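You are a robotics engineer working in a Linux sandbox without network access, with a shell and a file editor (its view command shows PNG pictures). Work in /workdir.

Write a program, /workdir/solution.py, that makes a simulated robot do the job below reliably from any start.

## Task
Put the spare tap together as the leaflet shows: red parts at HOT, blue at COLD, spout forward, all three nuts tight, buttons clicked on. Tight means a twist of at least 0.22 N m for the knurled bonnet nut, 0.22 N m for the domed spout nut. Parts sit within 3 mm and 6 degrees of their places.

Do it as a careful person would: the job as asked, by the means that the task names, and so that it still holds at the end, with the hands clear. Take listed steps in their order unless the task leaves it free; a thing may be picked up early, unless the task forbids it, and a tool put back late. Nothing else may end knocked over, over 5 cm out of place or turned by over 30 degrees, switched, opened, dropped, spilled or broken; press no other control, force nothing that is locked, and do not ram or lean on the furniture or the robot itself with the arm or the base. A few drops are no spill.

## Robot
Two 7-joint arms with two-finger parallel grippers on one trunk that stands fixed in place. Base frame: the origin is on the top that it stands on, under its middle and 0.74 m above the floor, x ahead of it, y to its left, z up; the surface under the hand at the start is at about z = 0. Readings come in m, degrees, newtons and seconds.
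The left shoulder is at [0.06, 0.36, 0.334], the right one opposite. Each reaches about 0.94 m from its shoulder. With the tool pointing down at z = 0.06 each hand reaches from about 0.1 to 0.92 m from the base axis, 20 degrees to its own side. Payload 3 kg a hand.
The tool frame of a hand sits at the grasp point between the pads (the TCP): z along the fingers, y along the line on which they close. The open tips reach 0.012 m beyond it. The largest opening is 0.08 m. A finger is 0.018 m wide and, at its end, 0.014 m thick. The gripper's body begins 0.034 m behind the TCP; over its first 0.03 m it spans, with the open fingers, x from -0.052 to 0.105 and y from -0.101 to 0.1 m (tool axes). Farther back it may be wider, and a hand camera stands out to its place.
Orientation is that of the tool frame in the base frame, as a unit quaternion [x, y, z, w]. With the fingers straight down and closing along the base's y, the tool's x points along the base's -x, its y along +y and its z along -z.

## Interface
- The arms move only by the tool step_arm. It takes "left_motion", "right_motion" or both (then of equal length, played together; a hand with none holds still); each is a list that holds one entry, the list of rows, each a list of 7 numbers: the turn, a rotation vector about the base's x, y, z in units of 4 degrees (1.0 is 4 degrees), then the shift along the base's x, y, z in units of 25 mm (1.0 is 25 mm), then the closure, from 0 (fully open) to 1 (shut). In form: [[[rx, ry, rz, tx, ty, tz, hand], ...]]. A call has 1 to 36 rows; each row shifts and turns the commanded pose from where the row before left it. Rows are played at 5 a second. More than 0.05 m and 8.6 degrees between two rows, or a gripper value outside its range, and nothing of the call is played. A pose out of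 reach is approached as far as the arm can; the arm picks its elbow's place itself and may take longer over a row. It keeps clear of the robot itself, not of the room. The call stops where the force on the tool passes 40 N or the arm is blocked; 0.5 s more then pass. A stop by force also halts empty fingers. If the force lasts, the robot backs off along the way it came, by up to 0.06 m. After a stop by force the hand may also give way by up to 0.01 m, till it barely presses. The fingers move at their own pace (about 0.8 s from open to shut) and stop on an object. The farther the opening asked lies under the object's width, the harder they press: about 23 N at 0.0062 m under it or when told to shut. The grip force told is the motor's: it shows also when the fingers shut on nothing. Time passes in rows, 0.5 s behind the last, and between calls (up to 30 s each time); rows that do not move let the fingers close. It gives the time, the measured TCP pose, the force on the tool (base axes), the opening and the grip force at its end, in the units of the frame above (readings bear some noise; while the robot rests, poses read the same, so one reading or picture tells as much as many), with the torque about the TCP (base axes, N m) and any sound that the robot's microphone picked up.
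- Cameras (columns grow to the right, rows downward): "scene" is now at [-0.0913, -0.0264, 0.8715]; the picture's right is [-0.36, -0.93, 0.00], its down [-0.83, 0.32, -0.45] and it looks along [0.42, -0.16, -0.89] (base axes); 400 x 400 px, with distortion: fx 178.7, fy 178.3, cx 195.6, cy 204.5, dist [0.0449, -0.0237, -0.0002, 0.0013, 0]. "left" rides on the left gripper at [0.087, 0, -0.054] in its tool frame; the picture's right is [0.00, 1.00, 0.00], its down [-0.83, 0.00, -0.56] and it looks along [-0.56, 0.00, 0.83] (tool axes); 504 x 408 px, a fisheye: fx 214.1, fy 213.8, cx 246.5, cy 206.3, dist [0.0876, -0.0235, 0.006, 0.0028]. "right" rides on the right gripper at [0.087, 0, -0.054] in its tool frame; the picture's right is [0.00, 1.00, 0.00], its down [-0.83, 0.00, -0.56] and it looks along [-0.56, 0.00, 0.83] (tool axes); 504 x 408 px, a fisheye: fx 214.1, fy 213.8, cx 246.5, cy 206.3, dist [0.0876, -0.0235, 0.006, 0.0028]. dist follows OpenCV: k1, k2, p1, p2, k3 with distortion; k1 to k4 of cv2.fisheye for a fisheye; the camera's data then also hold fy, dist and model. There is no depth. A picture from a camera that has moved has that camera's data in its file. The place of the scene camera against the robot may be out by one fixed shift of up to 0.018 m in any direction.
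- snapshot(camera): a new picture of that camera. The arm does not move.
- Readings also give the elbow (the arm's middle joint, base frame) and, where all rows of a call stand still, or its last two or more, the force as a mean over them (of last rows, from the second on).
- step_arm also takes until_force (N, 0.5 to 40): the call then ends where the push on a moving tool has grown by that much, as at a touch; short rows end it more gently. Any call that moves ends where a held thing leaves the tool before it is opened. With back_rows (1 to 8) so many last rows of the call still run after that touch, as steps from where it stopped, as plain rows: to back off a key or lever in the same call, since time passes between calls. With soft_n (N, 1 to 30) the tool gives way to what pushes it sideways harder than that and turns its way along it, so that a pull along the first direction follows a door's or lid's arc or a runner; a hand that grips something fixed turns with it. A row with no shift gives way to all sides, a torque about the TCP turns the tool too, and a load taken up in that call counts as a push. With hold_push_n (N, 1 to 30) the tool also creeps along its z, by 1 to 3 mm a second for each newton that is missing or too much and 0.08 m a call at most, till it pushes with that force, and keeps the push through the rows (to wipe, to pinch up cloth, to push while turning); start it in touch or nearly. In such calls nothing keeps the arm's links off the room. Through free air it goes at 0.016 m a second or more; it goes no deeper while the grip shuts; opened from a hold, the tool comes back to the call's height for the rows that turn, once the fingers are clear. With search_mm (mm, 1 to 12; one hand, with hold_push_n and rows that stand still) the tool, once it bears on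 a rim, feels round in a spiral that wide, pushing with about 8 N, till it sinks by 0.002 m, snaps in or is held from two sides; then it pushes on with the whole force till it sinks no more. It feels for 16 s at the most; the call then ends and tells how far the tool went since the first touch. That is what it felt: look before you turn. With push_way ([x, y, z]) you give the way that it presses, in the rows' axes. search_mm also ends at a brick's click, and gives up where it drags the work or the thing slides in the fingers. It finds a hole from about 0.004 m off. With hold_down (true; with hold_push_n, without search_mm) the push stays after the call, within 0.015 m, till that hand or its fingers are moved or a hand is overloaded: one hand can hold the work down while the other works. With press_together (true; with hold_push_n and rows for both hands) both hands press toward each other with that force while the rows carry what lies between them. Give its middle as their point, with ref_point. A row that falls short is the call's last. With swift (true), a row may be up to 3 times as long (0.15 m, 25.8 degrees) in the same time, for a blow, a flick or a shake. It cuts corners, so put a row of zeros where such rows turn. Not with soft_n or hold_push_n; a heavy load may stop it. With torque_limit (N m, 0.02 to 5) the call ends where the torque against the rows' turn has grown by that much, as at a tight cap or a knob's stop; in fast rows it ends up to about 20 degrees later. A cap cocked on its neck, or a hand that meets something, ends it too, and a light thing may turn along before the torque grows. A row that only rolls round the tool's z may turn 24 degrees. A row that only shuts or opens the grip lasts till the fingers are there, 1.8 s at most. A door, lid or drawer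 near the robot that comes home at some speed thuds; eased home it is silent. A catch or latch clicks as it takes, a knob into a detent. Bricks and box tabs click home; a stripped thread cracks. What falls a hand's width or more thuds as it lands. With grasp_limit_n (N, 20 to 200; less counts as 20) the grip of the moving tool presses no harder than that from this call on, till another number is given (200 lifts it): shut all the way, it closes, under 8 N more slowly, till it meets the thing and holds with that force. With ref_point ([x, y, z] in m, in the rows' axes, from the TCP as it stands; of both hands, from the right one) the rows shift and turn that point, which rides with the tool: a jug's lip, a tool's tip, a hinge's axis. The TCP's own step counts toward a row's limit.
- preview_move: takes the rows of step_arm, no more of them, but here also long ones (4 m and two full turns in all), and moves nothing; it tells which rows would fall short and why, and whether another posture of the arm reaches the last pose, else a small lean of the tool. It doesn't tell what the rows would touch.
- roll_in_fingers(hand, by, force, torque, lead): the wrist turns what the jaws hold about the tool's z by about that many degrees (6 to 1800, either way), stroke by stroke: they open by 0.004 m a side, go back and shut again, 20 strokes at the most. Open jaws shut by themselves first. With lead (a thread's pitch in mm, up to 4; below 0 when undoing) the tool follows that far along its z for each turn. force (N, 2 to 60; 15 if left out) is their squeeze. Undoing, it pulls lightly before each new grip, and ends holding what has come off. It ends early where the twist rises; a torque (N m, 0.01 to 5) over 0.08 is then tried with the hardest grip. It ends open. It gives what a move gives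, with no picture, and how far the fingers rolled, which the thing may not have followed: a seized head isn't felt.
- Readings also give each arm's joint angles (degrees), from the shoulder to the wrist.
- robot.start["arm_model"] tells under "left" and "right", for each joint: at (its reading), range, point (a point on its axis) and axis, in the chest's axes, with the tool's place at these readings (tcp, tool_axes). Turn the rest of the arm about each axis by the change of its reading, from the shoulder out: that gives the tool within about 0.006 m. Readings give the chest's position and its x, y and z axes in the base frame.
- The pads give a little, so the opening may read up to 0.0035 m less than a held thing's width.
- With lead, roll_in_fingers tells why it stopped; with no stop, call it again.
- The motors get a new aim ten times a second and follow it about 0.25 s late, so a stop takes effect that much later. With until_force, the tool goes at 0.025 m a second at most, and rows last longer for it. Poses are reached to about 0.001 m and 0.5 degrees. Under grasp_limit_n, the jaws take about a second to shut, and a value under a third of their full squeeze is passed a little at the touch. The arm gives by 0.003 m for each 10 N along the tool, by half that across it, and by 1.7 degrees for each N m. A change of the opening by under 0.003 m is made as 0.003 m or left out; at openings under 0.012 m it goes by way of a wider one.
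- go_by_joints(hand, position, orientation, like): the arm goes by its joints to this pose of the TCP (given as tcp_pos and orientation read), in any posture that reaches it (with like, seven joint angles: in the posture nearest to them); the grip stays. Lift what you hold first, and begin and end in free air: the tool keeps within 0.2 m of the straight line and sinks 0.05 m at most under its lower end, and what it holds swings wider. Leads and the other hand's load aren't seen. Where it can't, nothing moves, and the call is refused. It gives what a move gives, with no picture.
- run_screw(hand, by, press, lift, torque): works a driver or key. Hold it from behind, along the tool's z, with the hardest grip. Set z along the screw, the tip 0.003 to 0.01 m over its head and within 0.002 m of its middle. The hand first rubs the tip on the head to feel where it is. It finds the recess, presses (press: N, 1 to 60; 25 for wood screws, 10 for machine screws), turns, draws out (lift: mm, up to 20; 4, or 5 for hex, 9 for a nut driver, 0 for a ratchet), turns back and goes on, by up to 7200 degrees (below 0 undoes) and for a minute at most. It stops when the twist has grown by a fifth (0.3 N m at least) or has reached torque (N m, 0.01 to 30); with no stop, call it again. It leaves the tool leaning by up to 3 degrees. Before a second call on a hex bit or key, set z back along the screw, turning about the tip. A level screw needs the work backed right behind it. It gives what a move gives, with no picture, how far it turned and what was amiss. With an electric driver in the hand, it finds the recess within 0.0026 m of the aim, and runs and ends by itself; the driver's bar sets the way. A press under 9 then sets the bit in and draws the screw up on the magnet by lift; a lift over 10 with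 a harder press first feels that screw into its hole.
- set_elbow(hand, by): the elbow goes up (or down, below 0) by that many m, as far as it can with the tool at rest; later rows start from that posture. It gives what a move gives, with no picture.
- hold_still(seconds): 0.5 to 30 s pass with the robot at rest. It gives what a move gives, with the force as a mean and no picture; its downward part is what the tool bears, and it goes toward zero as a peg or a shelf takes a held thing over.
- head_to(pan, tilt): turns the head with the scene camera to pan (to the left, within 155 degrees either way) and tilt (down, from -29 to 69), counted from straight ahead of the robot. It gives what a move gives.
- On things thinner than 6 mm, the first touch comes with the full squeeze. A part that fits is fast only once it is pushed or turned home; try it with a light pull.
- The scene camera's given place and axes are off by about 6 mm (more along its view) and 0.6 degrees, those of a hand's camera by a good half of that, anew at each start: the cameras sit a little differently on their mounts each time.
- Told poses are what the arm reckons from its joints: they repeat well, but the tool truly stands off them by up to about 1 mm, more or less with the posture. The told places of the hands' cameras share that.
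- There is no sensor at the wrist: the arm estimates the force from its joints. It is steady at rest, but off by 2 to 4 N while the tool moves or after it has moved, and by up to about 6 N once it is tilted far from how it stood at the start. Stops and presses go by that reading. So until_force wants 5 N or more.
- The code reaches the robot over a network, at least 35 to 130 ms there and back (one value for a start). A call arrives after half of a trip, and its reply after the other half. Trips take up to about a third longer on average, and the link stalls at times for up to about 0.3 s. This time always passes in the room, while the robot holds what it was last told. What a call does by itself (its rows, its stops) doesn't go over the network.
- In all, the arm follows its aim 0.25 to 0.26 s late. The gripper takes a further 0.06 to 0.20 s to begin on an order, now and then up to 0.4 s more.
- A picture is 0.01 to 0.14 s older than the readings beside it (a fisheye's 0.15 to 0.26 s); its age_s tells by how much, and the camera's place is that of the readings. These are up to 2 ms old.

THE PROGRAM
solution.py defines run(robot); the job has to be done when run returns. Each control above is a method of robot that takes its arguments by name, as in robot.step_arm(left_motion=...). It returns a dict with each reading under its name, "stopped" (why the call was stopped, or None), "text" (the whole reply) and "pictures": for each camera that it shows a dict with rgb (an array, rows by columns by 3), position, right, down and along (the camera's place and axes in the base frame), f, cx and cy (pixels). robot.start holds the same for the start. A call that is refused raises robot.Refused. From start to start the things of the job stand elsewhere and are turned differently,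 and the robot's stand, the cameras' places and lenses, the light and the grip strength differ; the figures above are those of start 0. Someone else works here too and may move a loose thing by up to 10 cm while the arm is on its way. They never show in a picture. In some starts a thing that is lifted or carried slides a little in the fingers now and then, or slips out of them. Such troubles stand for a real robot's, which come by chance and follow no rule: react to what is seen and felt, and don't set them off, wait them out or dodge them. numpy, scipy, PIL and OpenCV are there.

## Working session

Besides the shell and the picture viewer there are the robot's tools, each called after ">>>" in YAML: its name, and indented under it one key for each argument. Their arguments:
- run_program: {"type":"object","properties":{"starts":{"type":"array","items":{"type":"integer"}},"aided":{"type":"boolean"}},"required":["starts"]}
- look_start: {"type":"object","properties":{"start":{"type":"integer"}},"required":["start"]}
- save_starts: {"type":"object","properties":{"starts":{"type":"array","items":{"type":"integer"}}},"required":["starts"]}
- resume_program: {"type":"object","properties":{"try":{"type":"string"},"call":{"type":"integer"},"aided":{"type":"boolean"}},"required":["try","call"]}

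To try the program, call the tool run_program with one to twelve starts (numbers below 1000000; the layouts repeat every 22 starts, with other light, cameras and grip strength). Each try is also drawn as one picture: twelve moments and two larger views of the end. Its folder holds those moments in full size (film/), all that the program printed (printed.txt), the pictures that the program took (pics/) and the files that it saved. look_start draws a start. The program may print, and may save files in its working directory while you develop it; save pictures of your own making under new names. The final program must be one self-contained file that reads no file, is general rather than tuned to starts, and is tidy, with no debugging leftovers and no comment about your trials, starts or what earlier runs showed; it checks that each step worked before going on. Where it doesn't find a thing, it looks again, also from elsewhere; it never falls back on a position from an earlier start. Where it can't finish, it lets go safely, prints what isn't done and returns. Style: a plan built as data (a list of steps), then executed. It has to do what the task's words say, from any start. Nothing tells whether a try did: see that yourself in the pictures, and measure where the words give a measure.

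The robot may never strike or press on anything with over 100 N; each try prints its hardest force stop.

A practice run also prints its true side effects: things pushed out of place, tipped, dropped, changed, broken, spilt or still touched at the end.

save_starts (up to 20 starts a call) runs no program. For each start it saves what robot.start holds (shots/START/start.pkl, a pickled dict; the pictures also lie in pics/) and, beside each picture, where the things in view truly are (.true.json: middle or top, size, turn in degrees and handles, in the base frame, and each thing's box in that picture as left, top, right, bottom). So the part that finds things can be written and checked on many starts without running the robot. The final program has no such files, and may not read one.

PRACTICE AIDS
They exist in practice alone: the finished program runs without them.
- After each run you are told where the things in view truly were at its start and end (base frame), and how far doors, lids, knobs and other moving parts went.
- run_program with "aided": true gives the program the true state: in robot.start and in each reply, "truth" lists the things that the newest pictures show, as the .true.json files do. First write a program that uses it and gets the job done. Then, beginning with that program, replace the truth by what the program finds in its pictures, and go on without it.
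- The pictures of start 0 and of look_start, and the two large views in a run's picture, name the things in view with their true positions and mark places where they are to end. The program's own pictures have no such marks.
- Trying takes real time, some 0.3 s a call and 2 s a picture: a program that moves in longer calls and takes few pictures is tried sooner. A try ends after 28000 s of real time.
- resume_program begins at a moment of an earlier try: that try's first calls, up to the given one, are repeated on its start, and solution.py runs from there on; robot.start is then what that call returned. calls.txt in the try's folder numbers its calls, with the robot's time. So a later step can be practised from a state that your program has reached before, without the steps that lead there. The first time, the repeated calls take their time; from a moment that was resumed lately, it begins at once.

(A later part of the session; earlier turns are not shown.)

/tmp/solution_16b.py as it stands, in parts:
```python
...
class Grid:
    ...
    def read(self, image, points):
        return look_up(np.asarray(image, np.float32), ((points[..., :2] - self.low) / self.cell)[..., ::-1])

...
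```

>>> run_program:
  starts: [200,190,191,192,194,195]

```text
start 200: the program ran to its end; ended at 1752 s after 1109 calls; force stops 1, the hardest at 40 N; side effects: none; picture: runs/070_start200/film.png
truly, at the start (base frame, m): rubber valve seat middle [0.435, 0.088, 0.006], turned 179.0 degrees; red cartridge middle [0.428, 0.002, 0.03], turned 25.0 degrees; acrylic knob middle [0.152, -0.006, 0.016], turned 55.0 degrees; rubber valve seat middle [0.331, 0.191, 0.006], turned 13.0 degrees; acrylic knob middle [0.608, 0.101, 0.016], turned -24.0 degrees; spray diverter middle [0.255, -0.301, 0.017], turned 78.0 degrees; nylon bearing ring middle [0.324, -0.172, 0.004], turned -116.0 degrees; nylon bearing ring middle [0.17, -0.305, 0.004], turned 154.0 degrees; swivel spout middle [0.276, -0.472, 0.026], turned 175.0 degrees; knurled bonnet nut middle [0.319, 0.134, 0.008], turned -137.0 degrees; red index button middle [0.344, -0.233, 0.005], turned 114.0 degrees; knurled bonnet nut middle [0.328, 0.059, 0.008], turned 29.0 degrees; blue index button middle [0.351, -0.347, 0.005], turned -154.0 degrees; domed spout nut middle [0.446, 0.154, 0.013], turned -159.0 degrees; tap leaflet middle [0.604, -0.191, 0.133], turned -95.0 degrees; micro switch block middle [0.435, 0.27, 0.012], turned -90.0 degrees
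truly, at the end (base frame, m): acrylic knob middle [0.44, -0.098, 0.086], turned -2.0 degrees; blue cartridge middle [0.44, -0.302, 0.078], turned -88.0 degrees; acrylic knob middle [0.44, -0.302, 0.086], turned -39.0 degrees; nylon bearing ring middle [0.44, -0.2, 0.054], turned -104.0 degrees; nylon bearing ring middle [0.44, -0.2, 0.092], turned 164.0 degrees; swivel spout middle [0.36, -0.2, 0.094], turned -90.0 degrees; knurled bonnet nut middle [0.44, -0.098, 0.06], turned -100.0 degrees; red index button middle [0.44, -0.098, 0.107], turned 157.0 degrees; knurled bonnet nut middle [0.44, -0.302, 0.06], turned 54.0 degrees; blue index button middle [0.44, -0.302, 0.107], turned -151.0 degrees; domed spout nut middle [0.44, -0.2, 0.109], turned -153.0 degrees; can opener shell middle [0.31, 0.558, 0.054], turned -90.0 degrees; iron foot weight middle [0.45, 0.55, 0.016], turned 0.0 degrees; spout rest middle [0.322, -0.439, 0.023], turned -83.0 degrees
Trouble: the right arm was stopped: stopped in row 4 (right hand): the held thing left the tool; the commanded pose is now the measured one.
Trouble: the right arm was stopped: stopped in row 3 (right hand): the held thing left the tool; the commanded pose is now the measured one.
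The tap is assembled.

start 190: the program ran to its end; ended at 1560 s after 1000 calls; force stops 0; side effects: none; picture: runs/070_start190/film.png
truly, at the start (base frame, m): rubber valve seat middle [0.623, -0.014, 0.006], turned -40.0 degrees; red cartridge middle [0.492, -0.211, 0.03], turned 74.0 degrees; acrylic knob middle [0.06, -0.171, 0.016], turned -80.0 degrees; rubber valve seat middle [0.255, -0.436, 0.006], turned 92.0 degrees; blue cartridge middle [0.329, -0.28, 0.03], turned 168.0 degrees; acrylic knob middle [0.437, -0.082, 0.016], turned -107.0 degrees; spray diverter middle [0.445, 0.024, 0.017], turned 23.0 degrees; nylon bearing ring middle [0.198, -0.342, 0.004], turned 49.0 degrees; nylon bearing ring middle [0.33, -0.201, 0.004], turned -53.0 degrees; swivel spout middle [0.318, -0.575, 0.033], turned -34.0 degrees; knurled bonnet nut middle [0.247, -0.041, 0.008], turned -95.0 degrees; red index button middle [0.351, -0.411, 0.005], turned -176.0 degrees; knurled bonnet nut middle [0.323, -0.026, 0.008], turned -100.0 degrees; blue index button middle [0.263, -0.33, 0.005], turned 152.0 degrees; domed spout nut middle [0.355, -0.123, 0.013], turned -168.0 degrees; tap leaflet middle [0.629, -0.3, 0.133], turned -90.0 degrees
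truly, at the end (base frame, m): acrylic knob middle [0.44, -0.198, 0.086], turned -48.0 degrees; acrylic knob middle [0.44, -0.402, 0.086], turned -135.0 degrees; nylon bearing ring middle [0.44, -0.3, 0.054], turned 148.0 degrees; nylon bearing ring middle [0.441, -0.3, 0.092], turned -106.0 degrees; swivel spout middle [0.36, -0.298, 0.094], turned -92.0 degrees; knurled bonnet nut middle [0.44, -0.198, 0.06], turned 28.0 degrees; knurled bonnet nut middle [0.44, -0.402, 0.06], turned -57.0 degrees; blue index button middle [0.441, -0.402, 0.107], turned 164.0 degrees; domed spout nut middle [0.44, -0.3, 0.109], turned -101.0 degrees; motor rotor middle [0.31, 0.657, 0.046], turned -90.0 degrees; shaft holder middle [0.31, 0.705, 0.01], turned -90.0 degrees; large drive gear middle [0.395, 0.66, 0.009], turned -90.0 degrees; spout rest middle [0.371, -0.528, 0.023], turned -87.0 degrees; can opener shell middle [0.31, 0.458, 0.054], turned -90.0 degrees
Trouble: the right arm was stopped: stopped in row 5 (right hand): the held thing left the tool; the commanded pose is now the measured one.
Trouble: the right arm was stopped: stopped in row 4 (right hand): the held thing left the tool; the commanded pose is now the measured one.
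Trouble: the hand has no room for the knob at HOT.
The tap is assembled.

start 191: the program ran to its end; ended at 1355 s after 942 calls; force stops 1, the hardest at 40 N; side effects: none; picture: runs/070_start191/film.png
truly, at the start (base frame, m): red cartridge middle [0.321, 0.242, 0.03], turned -8.0 degrees; acrylic knob middle [0.41, 0.117, 0.016], turned -165.0 degrees; rubber valve seat middle [0.383, 0.26, 0.006], turned -36.0 degrees; blue cartridge middle [0.307, -0.006, 0.03], turned -42.0 degrees; acrylic knob middle [0.505, 0.114, 0.016], turned 115.0 degrees; spray diverter middle [0.39, 0.039, 0.017], turned 79.0 degrees; nylon bearing ring middle [0.286, -0.114, 0.004], turned -130.0 degrees; nylon bearing ring middle [0.099, -0.183, 0.004], turned 163.0 degrees; swivel spout middle [0.274, -0.421, 0.033], turned -2.0 degrees; knurled bonnet nut middle [0.155, 0.208, 0.008], turned -159.0 degrees; red index button middle [0.279, -0.216, 0.005], turned -150.0 degrees; knurled bonnet nut middle [0.239, 0.142, 0.008], turned -100.0 degrees; blue index button middle [0.264, -0.286, 0.005], turned -171.0 degrees; domed spout nut middle [0.295, 0.061, 0.013], turned -65.0 degrees; tap leaflet middle [0.56, -0.161, 0.133], turned -85.0 degrees; can opener leaflet middle [0.579, 0.44, 0.133], turned -90.0 degrees
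truly, at the end (base frame, m): acrylic knob middle [0.39, -0.251, 0.086], turned 169.0 degrees; acrylic knob middle [0.39, -0.048, 0.086], turned 88.0 degrees; nylon bearing ring middle [0.39, -0.15, 0.054], turned 133.0 degrees; swivel spout middle [0.31, -0.151, 0.094], turned -90.0 degrees; knurled bonnet nut middle [0.39, -0.252, 0.06], turned -72.0 degrees; knurled bonnet nut middle [0.39, -0.048, 0.06], turned -15.0 degrees; blue index button middle [0.39, -0.251, 0.107], turned -108.0 degrees; domed spout nut middle [0.39, -0.15, 0.109], turned 123.0 degrees; can opener shell middle [0.26, 0.608, 0.054], turned -90.0 degrees; iron foot weight middle [0.4, 0.6, 0.016], turned 0.0 degrees; pump leaflet middle [0.579, -0.727, 0.133], turned -90.0 degrees; percolator leaflet middle [0.579, -0.952, 0.523], turned -90.0 degrees
Trouble: the right arm was stopped: stopped in row 5 (right hand): the held thing left the tool; the commanded pose is now the measured one.
Trouble: the right arm was stopped: stopped in row 7 (right hand): the held thing left the tool; the commanded pose is now the measured one.
The tap is assembled.

start 192: the program ran to its end; ended at 1308 s after 863 calls; force stops 0; side effects: none; picture: runs/070_start192/film.png
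truly, at the start (base frame, m): rubber valve seat middle [0.267, 0.134, 0.006], turned 150.0 degrees; acrylic knob middle [0.144, -0.16, 0.016], turned -108.0 degrees; rubber valve seat middle [0.276, 0.026, 0.006], turned -20.0 degrees; blue cartridge middle [0.317, 0.241, 0.03], turned 133.0 degrees; acrylic knob middle [0.353, 0.047, 0.016], turned 96.0 degrees; spray diverter middle [0.379, 0.12, 0.017], turned 11.0 degrees; nylon bearing ring middle [0.191, -0.242, 0.004], turned 140.0 degrees; nylon bearing ring middle [0.224, -0.151, 0.004], turned 158.0 degrees; swivel spout middle [0.388, -0.324, 0.036], turned 131.0 degrees; knurled bonnet nut middle [0.095, 0.061, 0.008], turned -90.0 degrees; knurled bonnet nut middle [0.347, 0.166, 0.008], turned 82.0 degrees; blue index button middle [0.298, -0.155, 0.005], turned -149.0 degrees; domed spout nut middle [0.51, 0.168, 0.013], turned 9.0 degrees; tap leaflet middle [0.579, -0.15, 0.133], turned -90.0 degrees; can opener leaflet middle [0.579, 0.44, 0.133], turned -90.0 degrees; micro switch block middle [0.385, 0.32, 0.012], turned -90.0 degrees
truly, at the end (base frame, m): rubber valve seat middle [0.39, -0.252, 0.042], turned 104.0 degrees; acrylic knob middle [0.39, -0.047, 0.086], turned -125.0 degrees; rubber valve seat middle [0.39, -0.048, 0.042], turned -47.0 degrees; blue cartridge middle [0.39, -0.252, 0.078], turned 95.0 degrees; acrylic knob middle [0.39, -0.252, 0.086], turned 51.0 degrees; spray diverter middle [0.39, -0.151, 0.097], turned -10.0 degrees; nylon bearing ring middle [0.39, -0.15, 0.092], turned 130.0 degrees; nylon bearing ring middle [0.39, -0.15, 0.054], turned -147.0 degrees; swivel spout middle [0.31, -0.153, 0.094], turned -89.0 degrees; knurled bonnet nut middle [0.39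, -0.252, 0.06], turned -39.0 degrees; red index button middle [0.39, -0.048, 0.107], turned -12.0 degrees; knurled bonnet nut middle [0.39, -0.048, 0.06], turned 178.0 degrees; blue index button middle [0.39, -0.252, 0.107], turned -136.0 degrees; domed spout nut middle [0.39, -0.15, 0.109], turned 155.0 degrees; can opener shell middle [0.26, 0.608, 0.054], turned -90.0 degrees; iron foot weight middle [0.4, 0.6, 0.016], turned 0.0 degrees
The tap is assembled.

start 194: the program ran to its end; ended at 2429 s after 1464 calls; force stops 1, the hardest at 40 N; side effects: none; picture: runs/070_start194/film.png
truly, at the start (base frame, m): rubber valve seat middle [0.278, -0.308, 0.006], turned -13.0 degrees; red cartridge middle [0.355, -0.183, 0.03], turned 156.0 degrees; acrylic knob middle [0.344, -0.025, 0.016], turned -88.0 degrees; rubber valve seat middle [0.14, -0.154, 0.006], turned 135.0 degrees; blue cartridge middle [0.143, 0.028, 0.03], turned -38.0 degrees; acrylic knob middle [0.341, 0.107, 0.016], turned -140.0 degrees; spray diverter middle [0.49, -0.343, 0.017], turned 16.0 degrees; nylon bearing ring middle [0.256, -0.202, 0.004], turned 125.0 degrees; nylon bearing ring middle [0.173, -0.362, 0.004], turned 154.0 degrees; swivel spout middle [0.324, -0.376, 0.024], turned 84.0 degrees; knurled bonnet nut middle [0.123, 0.112, 0.008], turned 109.0 degrees; red index button middle [0.32, -0.251, 0.005], turned -48.0 degrees; knurled bonnet nut middle [0.198, 0.077, 0.008], turned 111.0 degrees; blue index button middle [0.317, -0.303, 0.005], turned 170.0 degrees; domed spout nut middle [0.415, 0.117, 0.013], turned 177.0 degrees; tap leaflet middle [0.629, -0.2, 0.133], turned -90.0 degrees
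truly, at the end (base frame, m): acrylic knob middle [0.44, -0.098, 0.086], turned -105.0 degrees; blue cartridge middle [0.44, -0.302, 0.078], turned -149.0 degrees; acrylic knob middle [0.44, -0.302, 0.086], turned 173.0 degrees; nylon bearing ring middle [0.441, -0.2, 0.092], turned 133.0 degrees; swivel spout middle [0.36, -0.201, 0.094], turned -89.0 degrees; knurled bonnet nut middle [0.44, -0.302, 0.06], turned 140.0 degrees; knurled bonnet nut middle [0.44, -0.098, 0.06], turned -159.0 degrees; blue index button middle [0.44, -0.302, 0.107], turned 173.0 degrees; domed spout nut middle [0.44, -0.2, 0.109], turned 69.0 degrees; can opener shell middle [0.31, 0.558, 0.054], turned -90.0 degrees; iron foot weight middle [0.45, 0.55, 0.016], turned 0.0 degrees; spout rest middle [0.354, -0.44, 0.023], turned -100.0 degrees
Trouble: the right arm was stopped: stopped in row 14 (right hand): the held thing left the tool; the commanded pose is now the measured one.
Trouble: no arm finds a way to the bearing ring.
Trouble: the right arm was stopped: stopped in row 3 (right hand): the held thing left the tool; the commanded pose is now the measured one.
The tap is assembled.

start 195: the program ran to its end; ended at 1306 s after 867 calls; force stops 0; side effects: none; picture: runs/070_start195/film.png
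truly, at the start (base frame, m): rubber valve seat middle [0.259, -0.278, 0.006], turned 63.0 degrees; red cartridge middle [0.305, -0.297, 0.03], turned 141.0 degrees; acrylic knob middle [0.352, -0.083, 0.016], turned -117.0 degrees; rubber valve seat middle [0.412, 0.119, 0.006], turned -18.0 degrees; blue cartridge middle [0.277, 0.07, 0.03], turned -117.0 degrees; acrylic knob middle [0.483, 0.05, 0.016], turned 7.0 degrees; spray diverter middle [0.336, -0.208, 0.017], turned -30.0 degrees; nylon bearing ring middle [0.228, -0.375, 0.004], turned -91.0 degrees; nylon bearing ring middle [0.172, -0.191, 0.004], turned -79.0 degrees; swivel spout middle [0.3, -0.523, 0.03], turned 124.0 degrees; knurled bonnet nut middle [0.114, 0.016, 0.008], turned 119.0 degrees; red index button middle [0.346, -0.253, 0.005], turned -92.0 degrees; knurled bonnet nut middle [0.335, 0.0, 0.008], turned -62.0 degrees; blue index button middle [0.354, -0.397, 0.005], turned 91.0 degrees; domed spout nut middle [0.559, 0.021, 0.013], turned -14.0 degrees; spout rest middle [0.353, -0.495, 0.023], turned -90.0 degrees
truly, at the end (base frame, m): rubber valve seat middle [0.44, -0.351, 0.042], turned 102.0 degrees; red cartridge middle [0.44, -0.148, 0.078], turned 163.0 degrees; acrylic knob middle [0.44, -0.148, 0.086], turned -134.0 degrees; rubber valve seat middle [0.441, -0.148, 0.042], turned -44.0 degrees; acrylic knob middle [0.44, -0.352, 0.086], turned -40.0 degrees; spray diverter middle [0.441, -0.25, 0.097], turned -18.0 degrees; nylon bearing ring middle [0.441, -0.25, 0.092], turned -13.0 degrees; nylon bearing ring middle [0.44, -0.25, 0.054], turned -116.0 degrees; swivel spout middle [0.36, -0.25, 0.094], turned -90.0 degrees; knurled bonnet nut middle [0.44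, -0.352, 0.06], turned 154.0 degrees; red index button middle [0.44, -0.148, 0.107], turned -40.0 degrees; knurled bonnet nut middle [0.44, -0.148, 0.06], turned 34.0 degrees; blue index button middle [0.44, -0.352, 0.107], turned 84.0 degrees; domed spout nut middle [0.44, -0.25, 0.109], turned -47.0 degrees; motor rotor middle [0.31, 0.707, 0.046], turned -90.0 degrees; shaft holder middle [0.31, 0.755, 0.01], turned -90.0 degrees
The tap is assembled.
```

```bash
cd /workdir; python - <<'E'
import glob,cv2,numpy as np
rows=[]
for r in ['067_start180','067_start181','067_start182','067_start183','067_start188','070_start200','070_start190','070_start191','070_start192','070_start194','070_start195']:
    P=sorted([p for p in glob.glob(f'runs/{r}/pics/*.png') if 'scene' not in p],key=lambda p:int(p.split('/')[-1].split('_')[0]))[-2:]
    ims=[cv2.resize(cv2.imread(p),(378,306),interpolation=cv2.INTER_AREA) for p in P]
    im=np.hstack(ims); cv2.putText(im,r,(5,20),0,0.7,(0,255,255),2); rows.append(im)
rows.append(np.zeros_like(rows[0]))
cv2.imwrite('/tmp/a.png',np.vstack([np.hstack(rows[i:i+2]) for i in range(0,6,2)]))
cv2.imwrite('/tmp/b.png',np.vstack([np.hstack(rows[i:i+2]) for i in range(6,12,2)]))
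E
```

```text
(no output)
```

View /tmp/a.png

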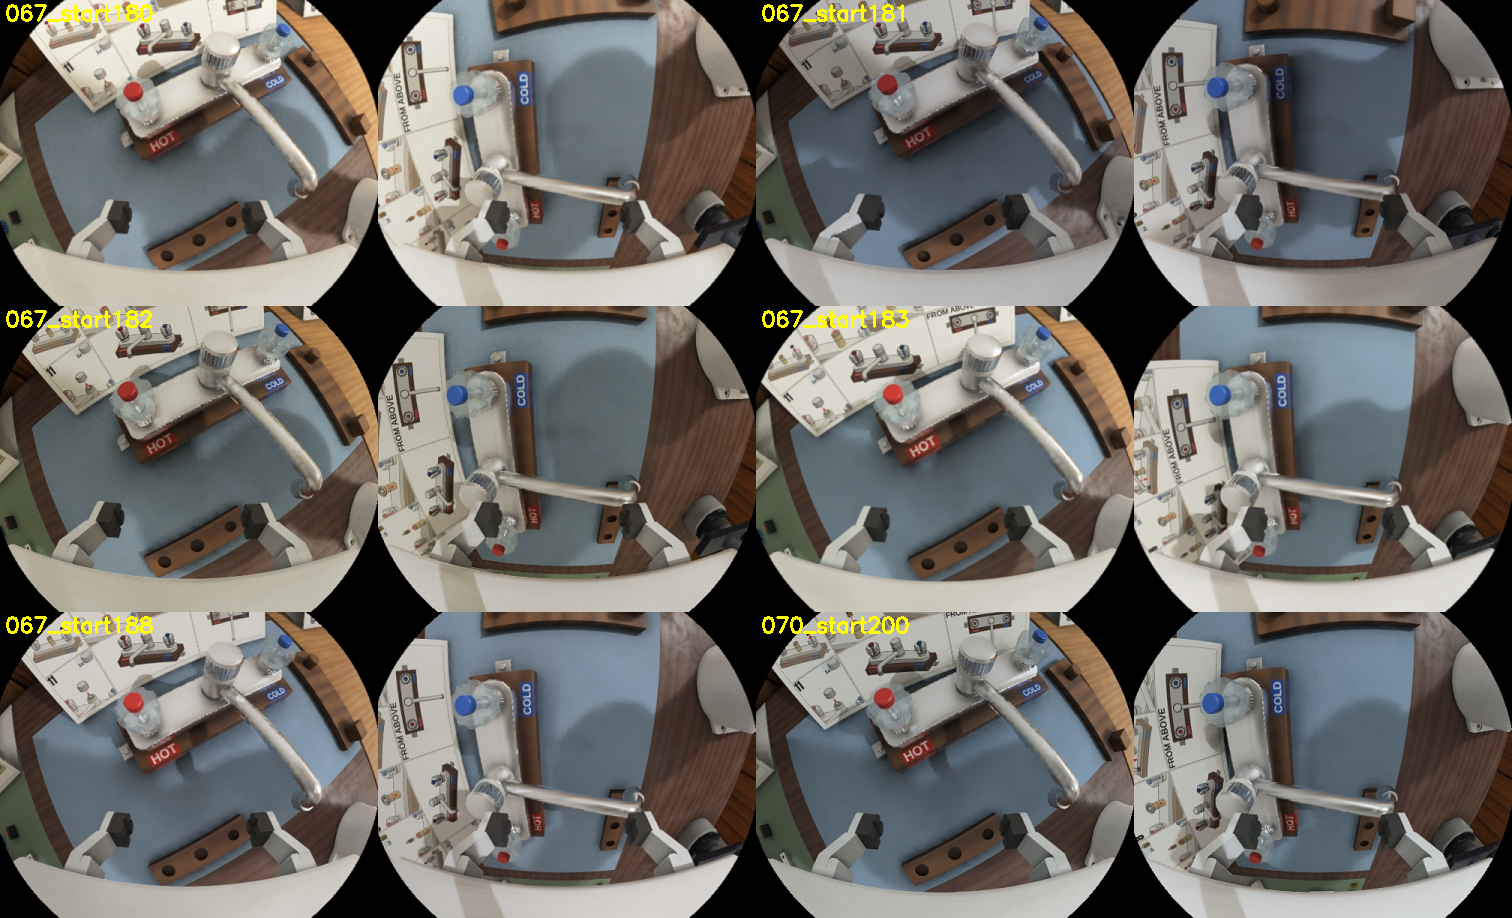

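View /tmp/b.png

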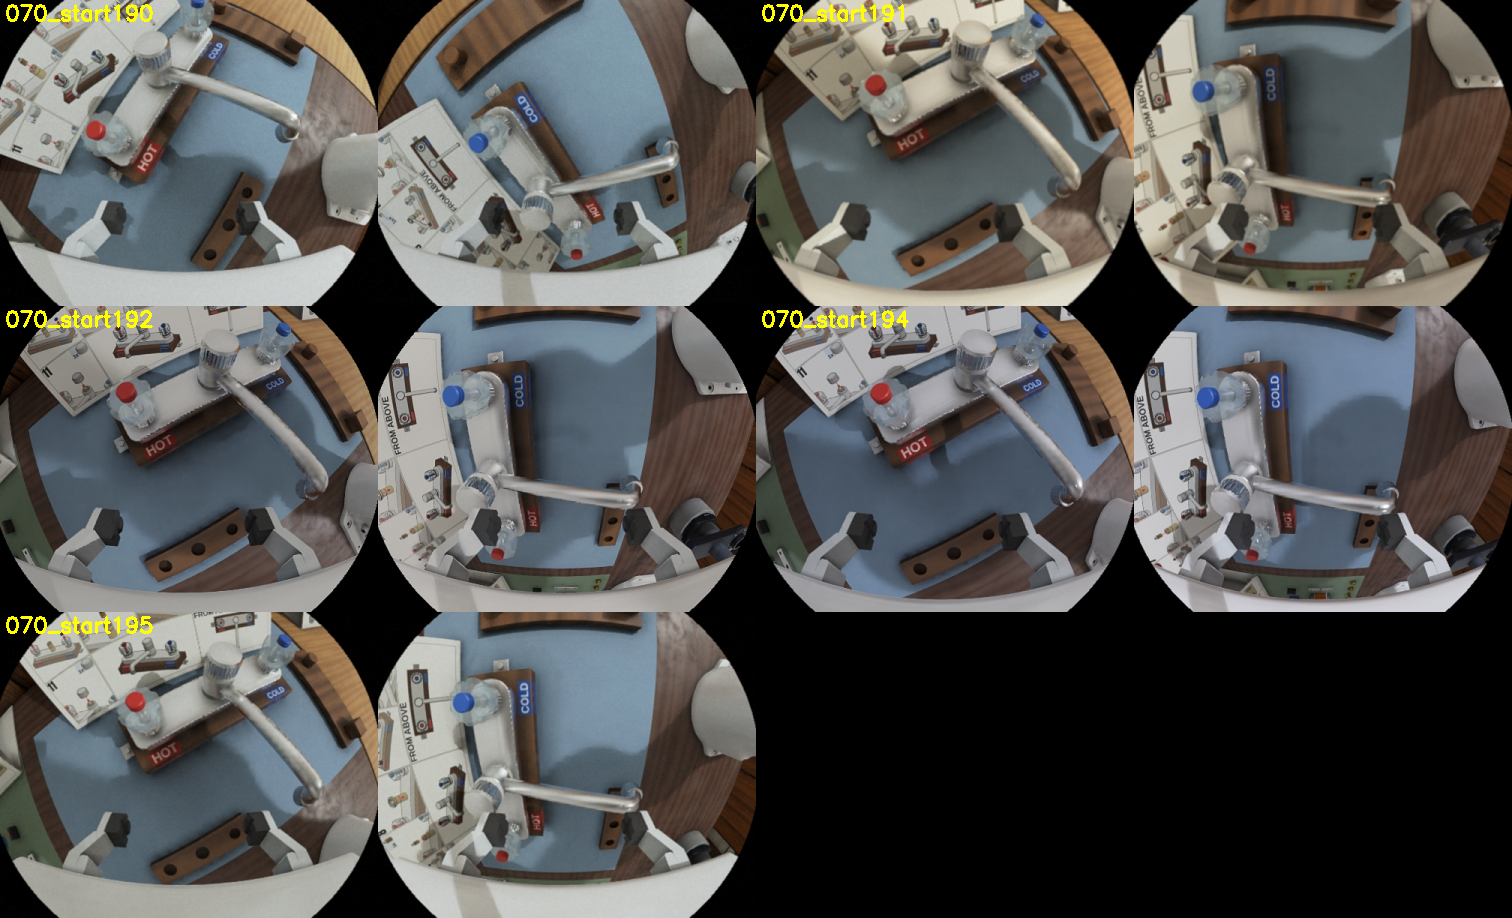

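```bash
cd /workdir; cmp solution.py /tmp/solution_16b.py && echo same; sed -n 1,40p solution.py; grep -n "print(\|open(\|pickle\|truth\|debug\|TODO" solution.py; grep -n "#" solution.py | grep -iv "^[0-9]*:# ---" | grep -i "run\b\|trial\|start\|earlier\|layout" ; python - <<'E'
import ast,re
s=open('/workdir/solution.py').read(); t=ast.parse(s)
names=[n.name for n in ast.walk(t) if isinstance(n,(ast.FunctionDef,ast.ClassDef))]+[x.id for n in t.body if isinstance(n,ast.Assign) for g in n.targets for x in ast.walk(g) if isinstance(x,ast.Name)]
print('unused',[n for n in names if len(re.findall(r'\b'+n+r'\b',s))<2], len(s.splitlines()))
E
```

```text
same
"""Assemble the spare tap as its leaflet shows.

The hand cameras survey the table, find the tap and calibrate themselves on
its three brass ports. The leaflet is held as a list of steps; each step finds
its part, picks it, fits it and checks the result before the next one begins.

Lengths are in metres and angles in degrees, in the robot's base frame, unless
a table says millimetres.
"""
import collections
import functools
import itertools
from dataclasses import dataclass, field, replace

import cv2
import numpy as np
from scipy import ndimage, stats
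from scipy.spatial.transform import Rotation

MM = 0.001
UP = np.array([0.0, 0.0, 1.0])


class Trouble(Exception):
    """Something did not go as it should; the step may be tried again."""


# ---------------------------------------------------------------- geometry

def vec(*values):
    return np.array(values, float)


def unit(v):
    return v / (np.linalg.norm(v, axis=-1, keepdims=True) + 1e-12)


def cross(a, b):
    return a[..., [1, 2, 0]] * b[..., [2, 0, 1]] - a[..., [2, 0, 1]] * b[..., [1, 2, 0]]

2686:                print(f"Trouble: {trouble}.")
2741:        print(f"Not done: {step.name}.")
2743:        print("The tap is assembled.")
unused ['__matmul__', '__add__'] 2743
```

>>> run_program:
  starts: [176,187,177,184]

```text
start 176: the program ran to its end; ended at 1306 s after 900 calls; force stops 0; side effects: none; picture: runs/071_start176/film.png
truly, at the start (base frame, m): rubber valve seat middle [0.482, -0.047, 0.006], turned -71.0 degrees; red cartridge middle [0.293, 0.118, 0.03], turned 88.0 degrees; acrylic knob middle [0.337, -0.109, 0.016], turned 72.0 degrees; rubber valve seat middle [0.202, -0.261, 0.006], turned -80.0 degrees; blue cartridge middle [0.215, -0.056, 0.03], turned -138.0 degrees; acrylic knob middle [0.472, 0.009, 0.016], turned -86.0 degrees; spray diverter middle [0.31, 0.028, 0.017], turned 42.0 degrees; nylon bearing ring middle [0.333, -0.32, 0.004], turned -1.0 degrees; nylon bearing ring middle [0.274, -0.253, 0.004], turned -93.0 degrees; swivel spout middle [0.271, -0.47, 0.026], turned 159.0 degrees; knurled bonnet nut middle [0.137, 0.041, 0.008], turned 160.0 degrees; red index button middle [0.346, -0.222, 0.005], turned -19.0 degrees; knurled bonnet nut middle [0.39, 0.072, 0.008], turned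 140.0 degrees; blue index button middle [0.285, -0.308, 0.005], turned -122.0 degrees; domed spout nut middle [0.508, 0.1, 0.013], turned -67.0 degrees; tap leaflet middle [0.618, -0.195, 0.133], turned -91.0 degrees
truly, at the end (base frame, m): rubber valve seat middle [0.439, -0.302, 0.042], turned -59.0 degrees; red cartridge middle [0.44, -0.098, 0.078], turned 60.0 degrees; acrylic knob middle [0.44, -0.302, 0.086], turned 5.0 degrees; rubber valve seat middle [0.44, -0.098, 0.042], turned -180.0 degrees; blue cartridge middle [0.44, -0.302, 0.078], turned 165.0 degrees; acrylic knob middle [0.441, -0.098, 0.086], turned -113.0 degrees; spray diverter middle [0.44, -0.2, 0.097], turned 5.0 degrees; nylon bearing ring middle [0.44, -0.2, 0.054], turned 20.0 degrees; nylon bearing ring middle [0.441, -0.2, 0.092], turned -31.0 degrees; swivel spout middle [0.36, -0.201, 0.094], turned -89.0 degrees; red index button middle [0.44, -0.098, 0.107], turned 14.0 degrees; knurled bonnet nut middle [0.44, -0.302, 0.06], turned 164.0 degrees; blue index button middle [0.44, -0.302, 0.107], turned -109.0 degrees; domed spout nut middle [0.44, -0.2, 0.109], turned 29.0 degrees; can opener shell middle [0.31, 0.558, 0.054], turned -90.0 degrees; iron foot weight middle [0.45, 0.55, 0.016], turned 0.0 degrees
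The tap is assembled.

start 187: the program ran to its end; ended at 2030 s after 1286 calls; force stops 1, the hardest at 40 N; side effects: none; picture: runs/071_start187/film.png
truly, at the start (base frame, m): rubber valve seat middle [0.434, -0.147, 0.006], turned -47.0 degrees; red cartridge middle [0.156, -0.242, 0.03], turned -147.0 degrees; acrylic knob middle [0.342, -0.374, 0.016], turned -34.0 degrees; rubber valve seat middle [0.305, -0.247, 0.006], turned 49.0 degrees; blue cartridge middle [0.132, -0.188, 0.03], turned -69.0 degrees; acrylic knob middle [0.536, -0.096, 0.016], turned 73.0 degrees; spray diverter middle [0.391, -0.225, 0.017], turned 127.0 degrees; nylon bearing ring middle [0.19, -0.463, 0.004], turned -129.0 degrees; nylon bearing ring middle [0.364, -0.512, 0.004], turned -110.0 degrees; swivel spout middle [0.243, -0.549, 0.016], turned 96.0 degrees; knurled bonnet nut middle [0.278, -0.146, 0.008], turned 12.0 degrees; red index button middle [0.271, -0.496, 0.005], turned 12.0 degrees; knurled bonnet nut middle [0.203, -0.081, 0.008], turned -50.0 degrees; blue index button middle [0.296, -0.554, 0.005], turned -151.0 degrees; domed spout nut middle [0.426, 0.013, 0.013], turned -149.0 degrees; micro switch block middle [0.435, 0.07, 0.012], turned -90.0 degrees
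truly, at the end (base frame, m): red cartridge middle [0.441, -0.298, 0.078], turned -175.0 degrees; acrylic knob middle [0.441, -0.502, 0.086], turned -42.0 degrees; blue cartridge middle [0.441, -0.502, 0.078], turned -127.0 degrees; acrylic knob middle [0.441, -0.298, 0.086], turned 56.0 degrees; nylon bearing ring middle [0.44, -0.4, 0.054], turned 168.0 degrees; nylon bearing ring middle [0.441, -0.4, 0.092], turned -124.0 degrees; swivel spout middle [0.36, -0.399, 0.094], turned -91.0 degrees; knurled bonnet nut middle [0.44, -0.502, 0.06], turned 61.0 degrees; red index button middle [0.441, -0.298, 0.107], turned 75.0 degrees; knurled bonnet nut middle [0.44, -0.298, 0.06], turned -20.0 degrees; blue index button middle [0.441, -0.502, 0.107], turned -141.0 degrees; domed spout nut middle [0.44, -0.4, 0.109], turned -77.0 degrees; motor rotor middle [0.31, 0.557, 0.046], turned -90.0 degrees; spout rest middle [0.317, -0.642, 0.023], turned -89.0 degrees; shaft holder middle [0.31, 0.605, 0.01], turned -90.0 degrees; large drive gear middle [0.395, 0.56, 0.009], turned -90.0 degrees
Trouble: the right arm was stopped: stopped in row 6 (right hand): the force on the tool passed its limit at 40 N (the readings are from after the stop); the commanded pose is now the measured one.
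The tap is assembled.

start 177: the program ran to its end; ended at 1465 s after 983 calls; force stops 0; side effects: none; picture: runs/071_start177/film.png
truly, at the start (base frame, m): rubber valve seat middle [0.314, -0.313, 0.006], turned 6.0 degrees; red cartridge middle [0.44, 0.117, 0.03], turned 144.0 degrees; acrylic knob middle [0.212, 0.067, 0.016], turned -176.0 degrees; rubber valve seat middle [0.228, -0.234, 0.006], turned -4.0 degrees; blue cartridge middle [0.309, -0.07, 0.03], turned 24.0 degrees; acrylic knob middle [0.424, 0.013, 0.016], turned 65.0 degrees; spray diverter middle [0.337, -0.209, 0.017], turned -21.0 degrees; nylon bearing ring middle [0.122, -0.071, 0.004], turned 136.0 degrees; nylon bearing ring middle [0.255, -0.283, 0.004], turned -2.0 degrees; swivel spout middle [0.379, -0.444, 0.025], turned -31.0 degrees; knurled bonnet nut middle [0.274, 0.067, 0.008], turned -108.0 degrees; red index button middle [0.36, -0.308, 0.005], turned -75.0 degrees; knurled bonnet nut middle [0.315, 0.167, 0.008], turned 53.0 degrees; blue index button middle [0.317, -0.256, 0.005], turned -40.0 degrees; domed spout nut middle [0.338, 0.003, 0.013], turned -110.0 degrees; tap leaflet middle [0.626, -0.21, 0.133], turned -89.0 degrees
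truly, at the end (base frame, m): acrylic knob middle [0.44, -0.097, 0.086], turned 147.0 degrees; blue cartridge middle [0.44, -0.301, 0.078], turned -13.0 degrees; acrylic knob middle [0.44, -0.301, 0.086], turned 37.0 degrees; nylon bearing ring middle [0.44, -0.2, 0.054], turned 90.0 degrees; swivel spout middle [0.36, -0.199, 0.094], turned -91.0 degrees; knurled bonnet nut middle [0.44, -0.302, 0.06], turned -109.0 degrees; knurled bonnet nut middle [0.44, -0.098, 0.06], turned 147.0 degrees; blue index button middle [0.44, -0.301, 0.107], turned -42.0 degrees; domed spout nut middle [0.44, -0.2, 0.109], turned -21.0 degrees; can opener shell middle [0.31, 0.558, 0.054], turned -90.0 degrees; shaft holder middle [0.31, 0.805, 0.01], turned -90.0 degrees; large drive gear middle [0.395, 0.76, 0.009], turned -90.0 degrees; iron foot weight middle [0.45, 0.55, 0.016], turned 0.0 degrees; spout rest middle [0.382, -0.442, 0.023], turned -94.0 degrees
The tap is assembled.

start 184: the program ran to its end; ended at 1276 s after 850 calls; force stops 0; side effects: none; picture: runs/071_start184/film.png
truly, at the start (base frame, m): rubber valve seat middle [0.501, -0.313, 0.006], turned 126.0 degrees; red cartridge middle [0.103, 0.109, 0.03], turned -172.0 degrees; acrylic knob middle [0.29, 0.224, 0.016], turned -84.0 degrees; rubber valve seat middle [0.196, -0.295, 0.006], turned -162.0 degrees; blue cartridge middle [0.218, 0.132, 0.03], turned 32.0 degrees; acrylic knob middle [0.551, 0.167, 0.016], turned 78.0 degrees; spray diverter middle [0.195, -0.136, 0.017], turned -71.0 degrees; nylon bearing ring middle [0.301, -0.179, 0.004], turned -119.0 degrees; nylon bearing ring middle [0.178, -0.074, 0.004], turned 88.0 degrees; swivel spout middle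 [0.346, -0.378, 0.025], turned -152.0 degrees; knurled bonnet nut middle [0.319, 0.015, 0.008], turned 4.0 degrees; red index button middle [0.265, -0.259, 0.005], turned -24.0 degrees; knurled bonnet nut middle [0.318, 0.131, 0.008], turned -89.0 degrees; blue index button middle [0.335, -0.253, 0.005], turned 29.0 degrees; domed spout nut middle [0.407, 0.073, 0.013], turned -124.0 degrees; tap leaflet middle [0.633, -0.103, 0.133], turned -90.0 degrees
truly, at the end (base frame, m): rubber valve seat middle [0.44, -0.252, 0.042], turned 143.0 degrees; acrylic knob middle [0.44, -0.048, 0.086], turned -111.0 degrees; blue cartridge middle [0.441, -0.252, 0.078], turned -25.0 degrees; acrylic knob middle [0.44, -0.252, 0.086], turned 51.0 degrees; spray diverter middle [0.441, -0.15, 0.097], turned -98.0 degrees; nylon bearing ring middle [0.441, -0.15, 0.092], turned -150.0 degrees; swivel spout middle [0.36, -0.15, 0.094], turned -90.0 degrees; knurled bonnet nut middle [0.44, -0.048, 0.06], turned 80.0 degrees; red index button middle [0.44, -0.048, 0.107], turned -11.0 degrees; knurled bonnet nut middle [0.44, -0.252, 0.06], turned -61.0 degrees; blue index button middle [0.441, -0.252, 0.107], turned 42.0 degrees; domed spout nut middle [0.44, -0.15, 0.109], turned 91.0 degrees; can opener shell middle [0.31, 0.608, 0.054], turned -90.0 degrees; shaft holder middle [0.31, 0.855, 0.01], turned -90.0 degrees; iron foot weight middle [0.45, 0.6, 0.016], turned 0.0 degrees; large drive gear middle [0.395, 0.81, 0.009], turned -90.0 degrees
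The tap is assembled.
```

```bash
cd /workdir; cmp solution.py /tmp/solution_16b.py && echo same; python - <<'E'
import glob,cv2,numpy as np
rows=[]
for r in ['071_start176','071_start187','071_start177','071_start184']:
    P=sorted([p for p in glob.glob(f'runs/{r}/pics/*.png') if 'scene' not in p],key=lambda p:int(p.split('/')[-1].split('_')[0]))[-2:]
    ims=[cv2.resize(cv2.imread(p),(378,306),interpolation=cv2.INTER_AREA) for p in P]
    im=np.hstack(ims); cv2.putText(im,r,(5,20),0,0.7,(0,255,255),2); rows.append(im)
cv2.imwrite('/tmp/a.png',np.vstack([np.hstack(rows[i:i+2]) for i in range(0,4,2)]))
E
for d in runs/070_* runs/071_*; do echo $d $(grep -c "left the tool" $d/printed.txt) $(grep -c Trouble $d/printed.txt); done
```

```text
same
runs/070_start190 2 3
runs/070_start191 2 2
runs/070_start192 0 0
runs/070_start194 2 3
runs/070_start195 0 0
runs/070_start200 2 2
runs/071_start176 0 0
runs/071_start177 0 0
runs/071_start184 0 0
runs/071_start187 0 1
```

View /tmp/a.png

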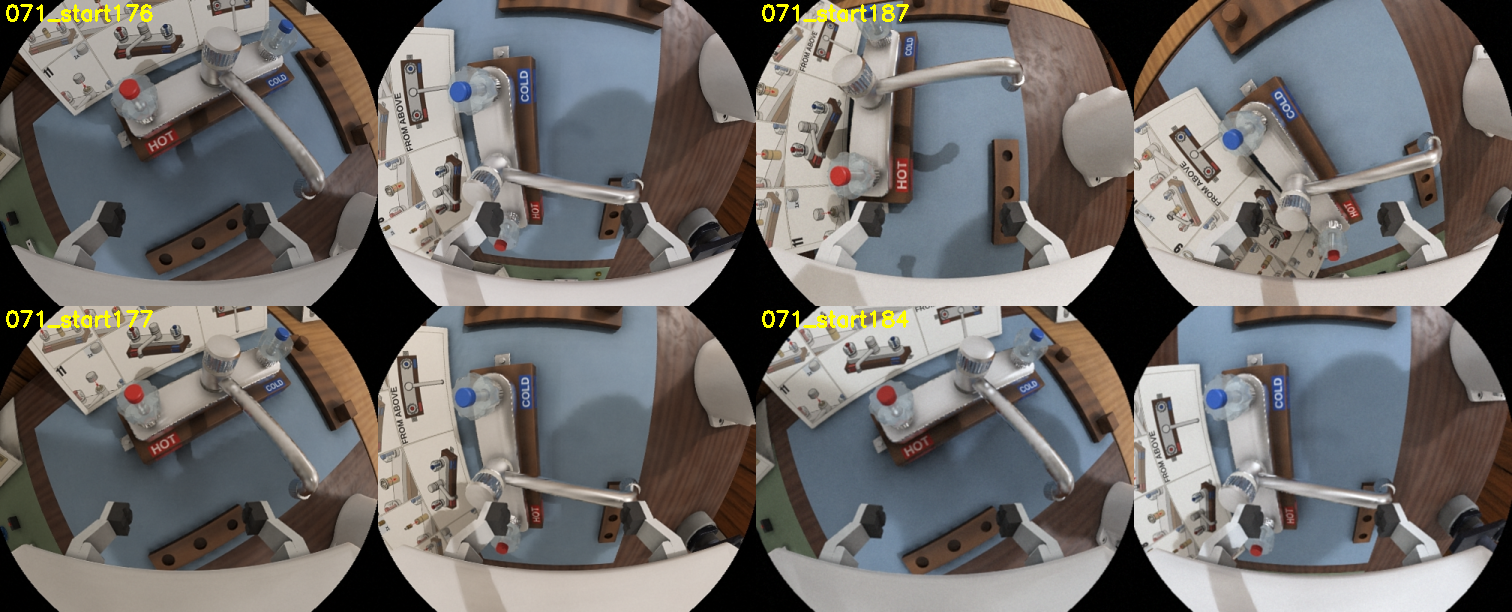

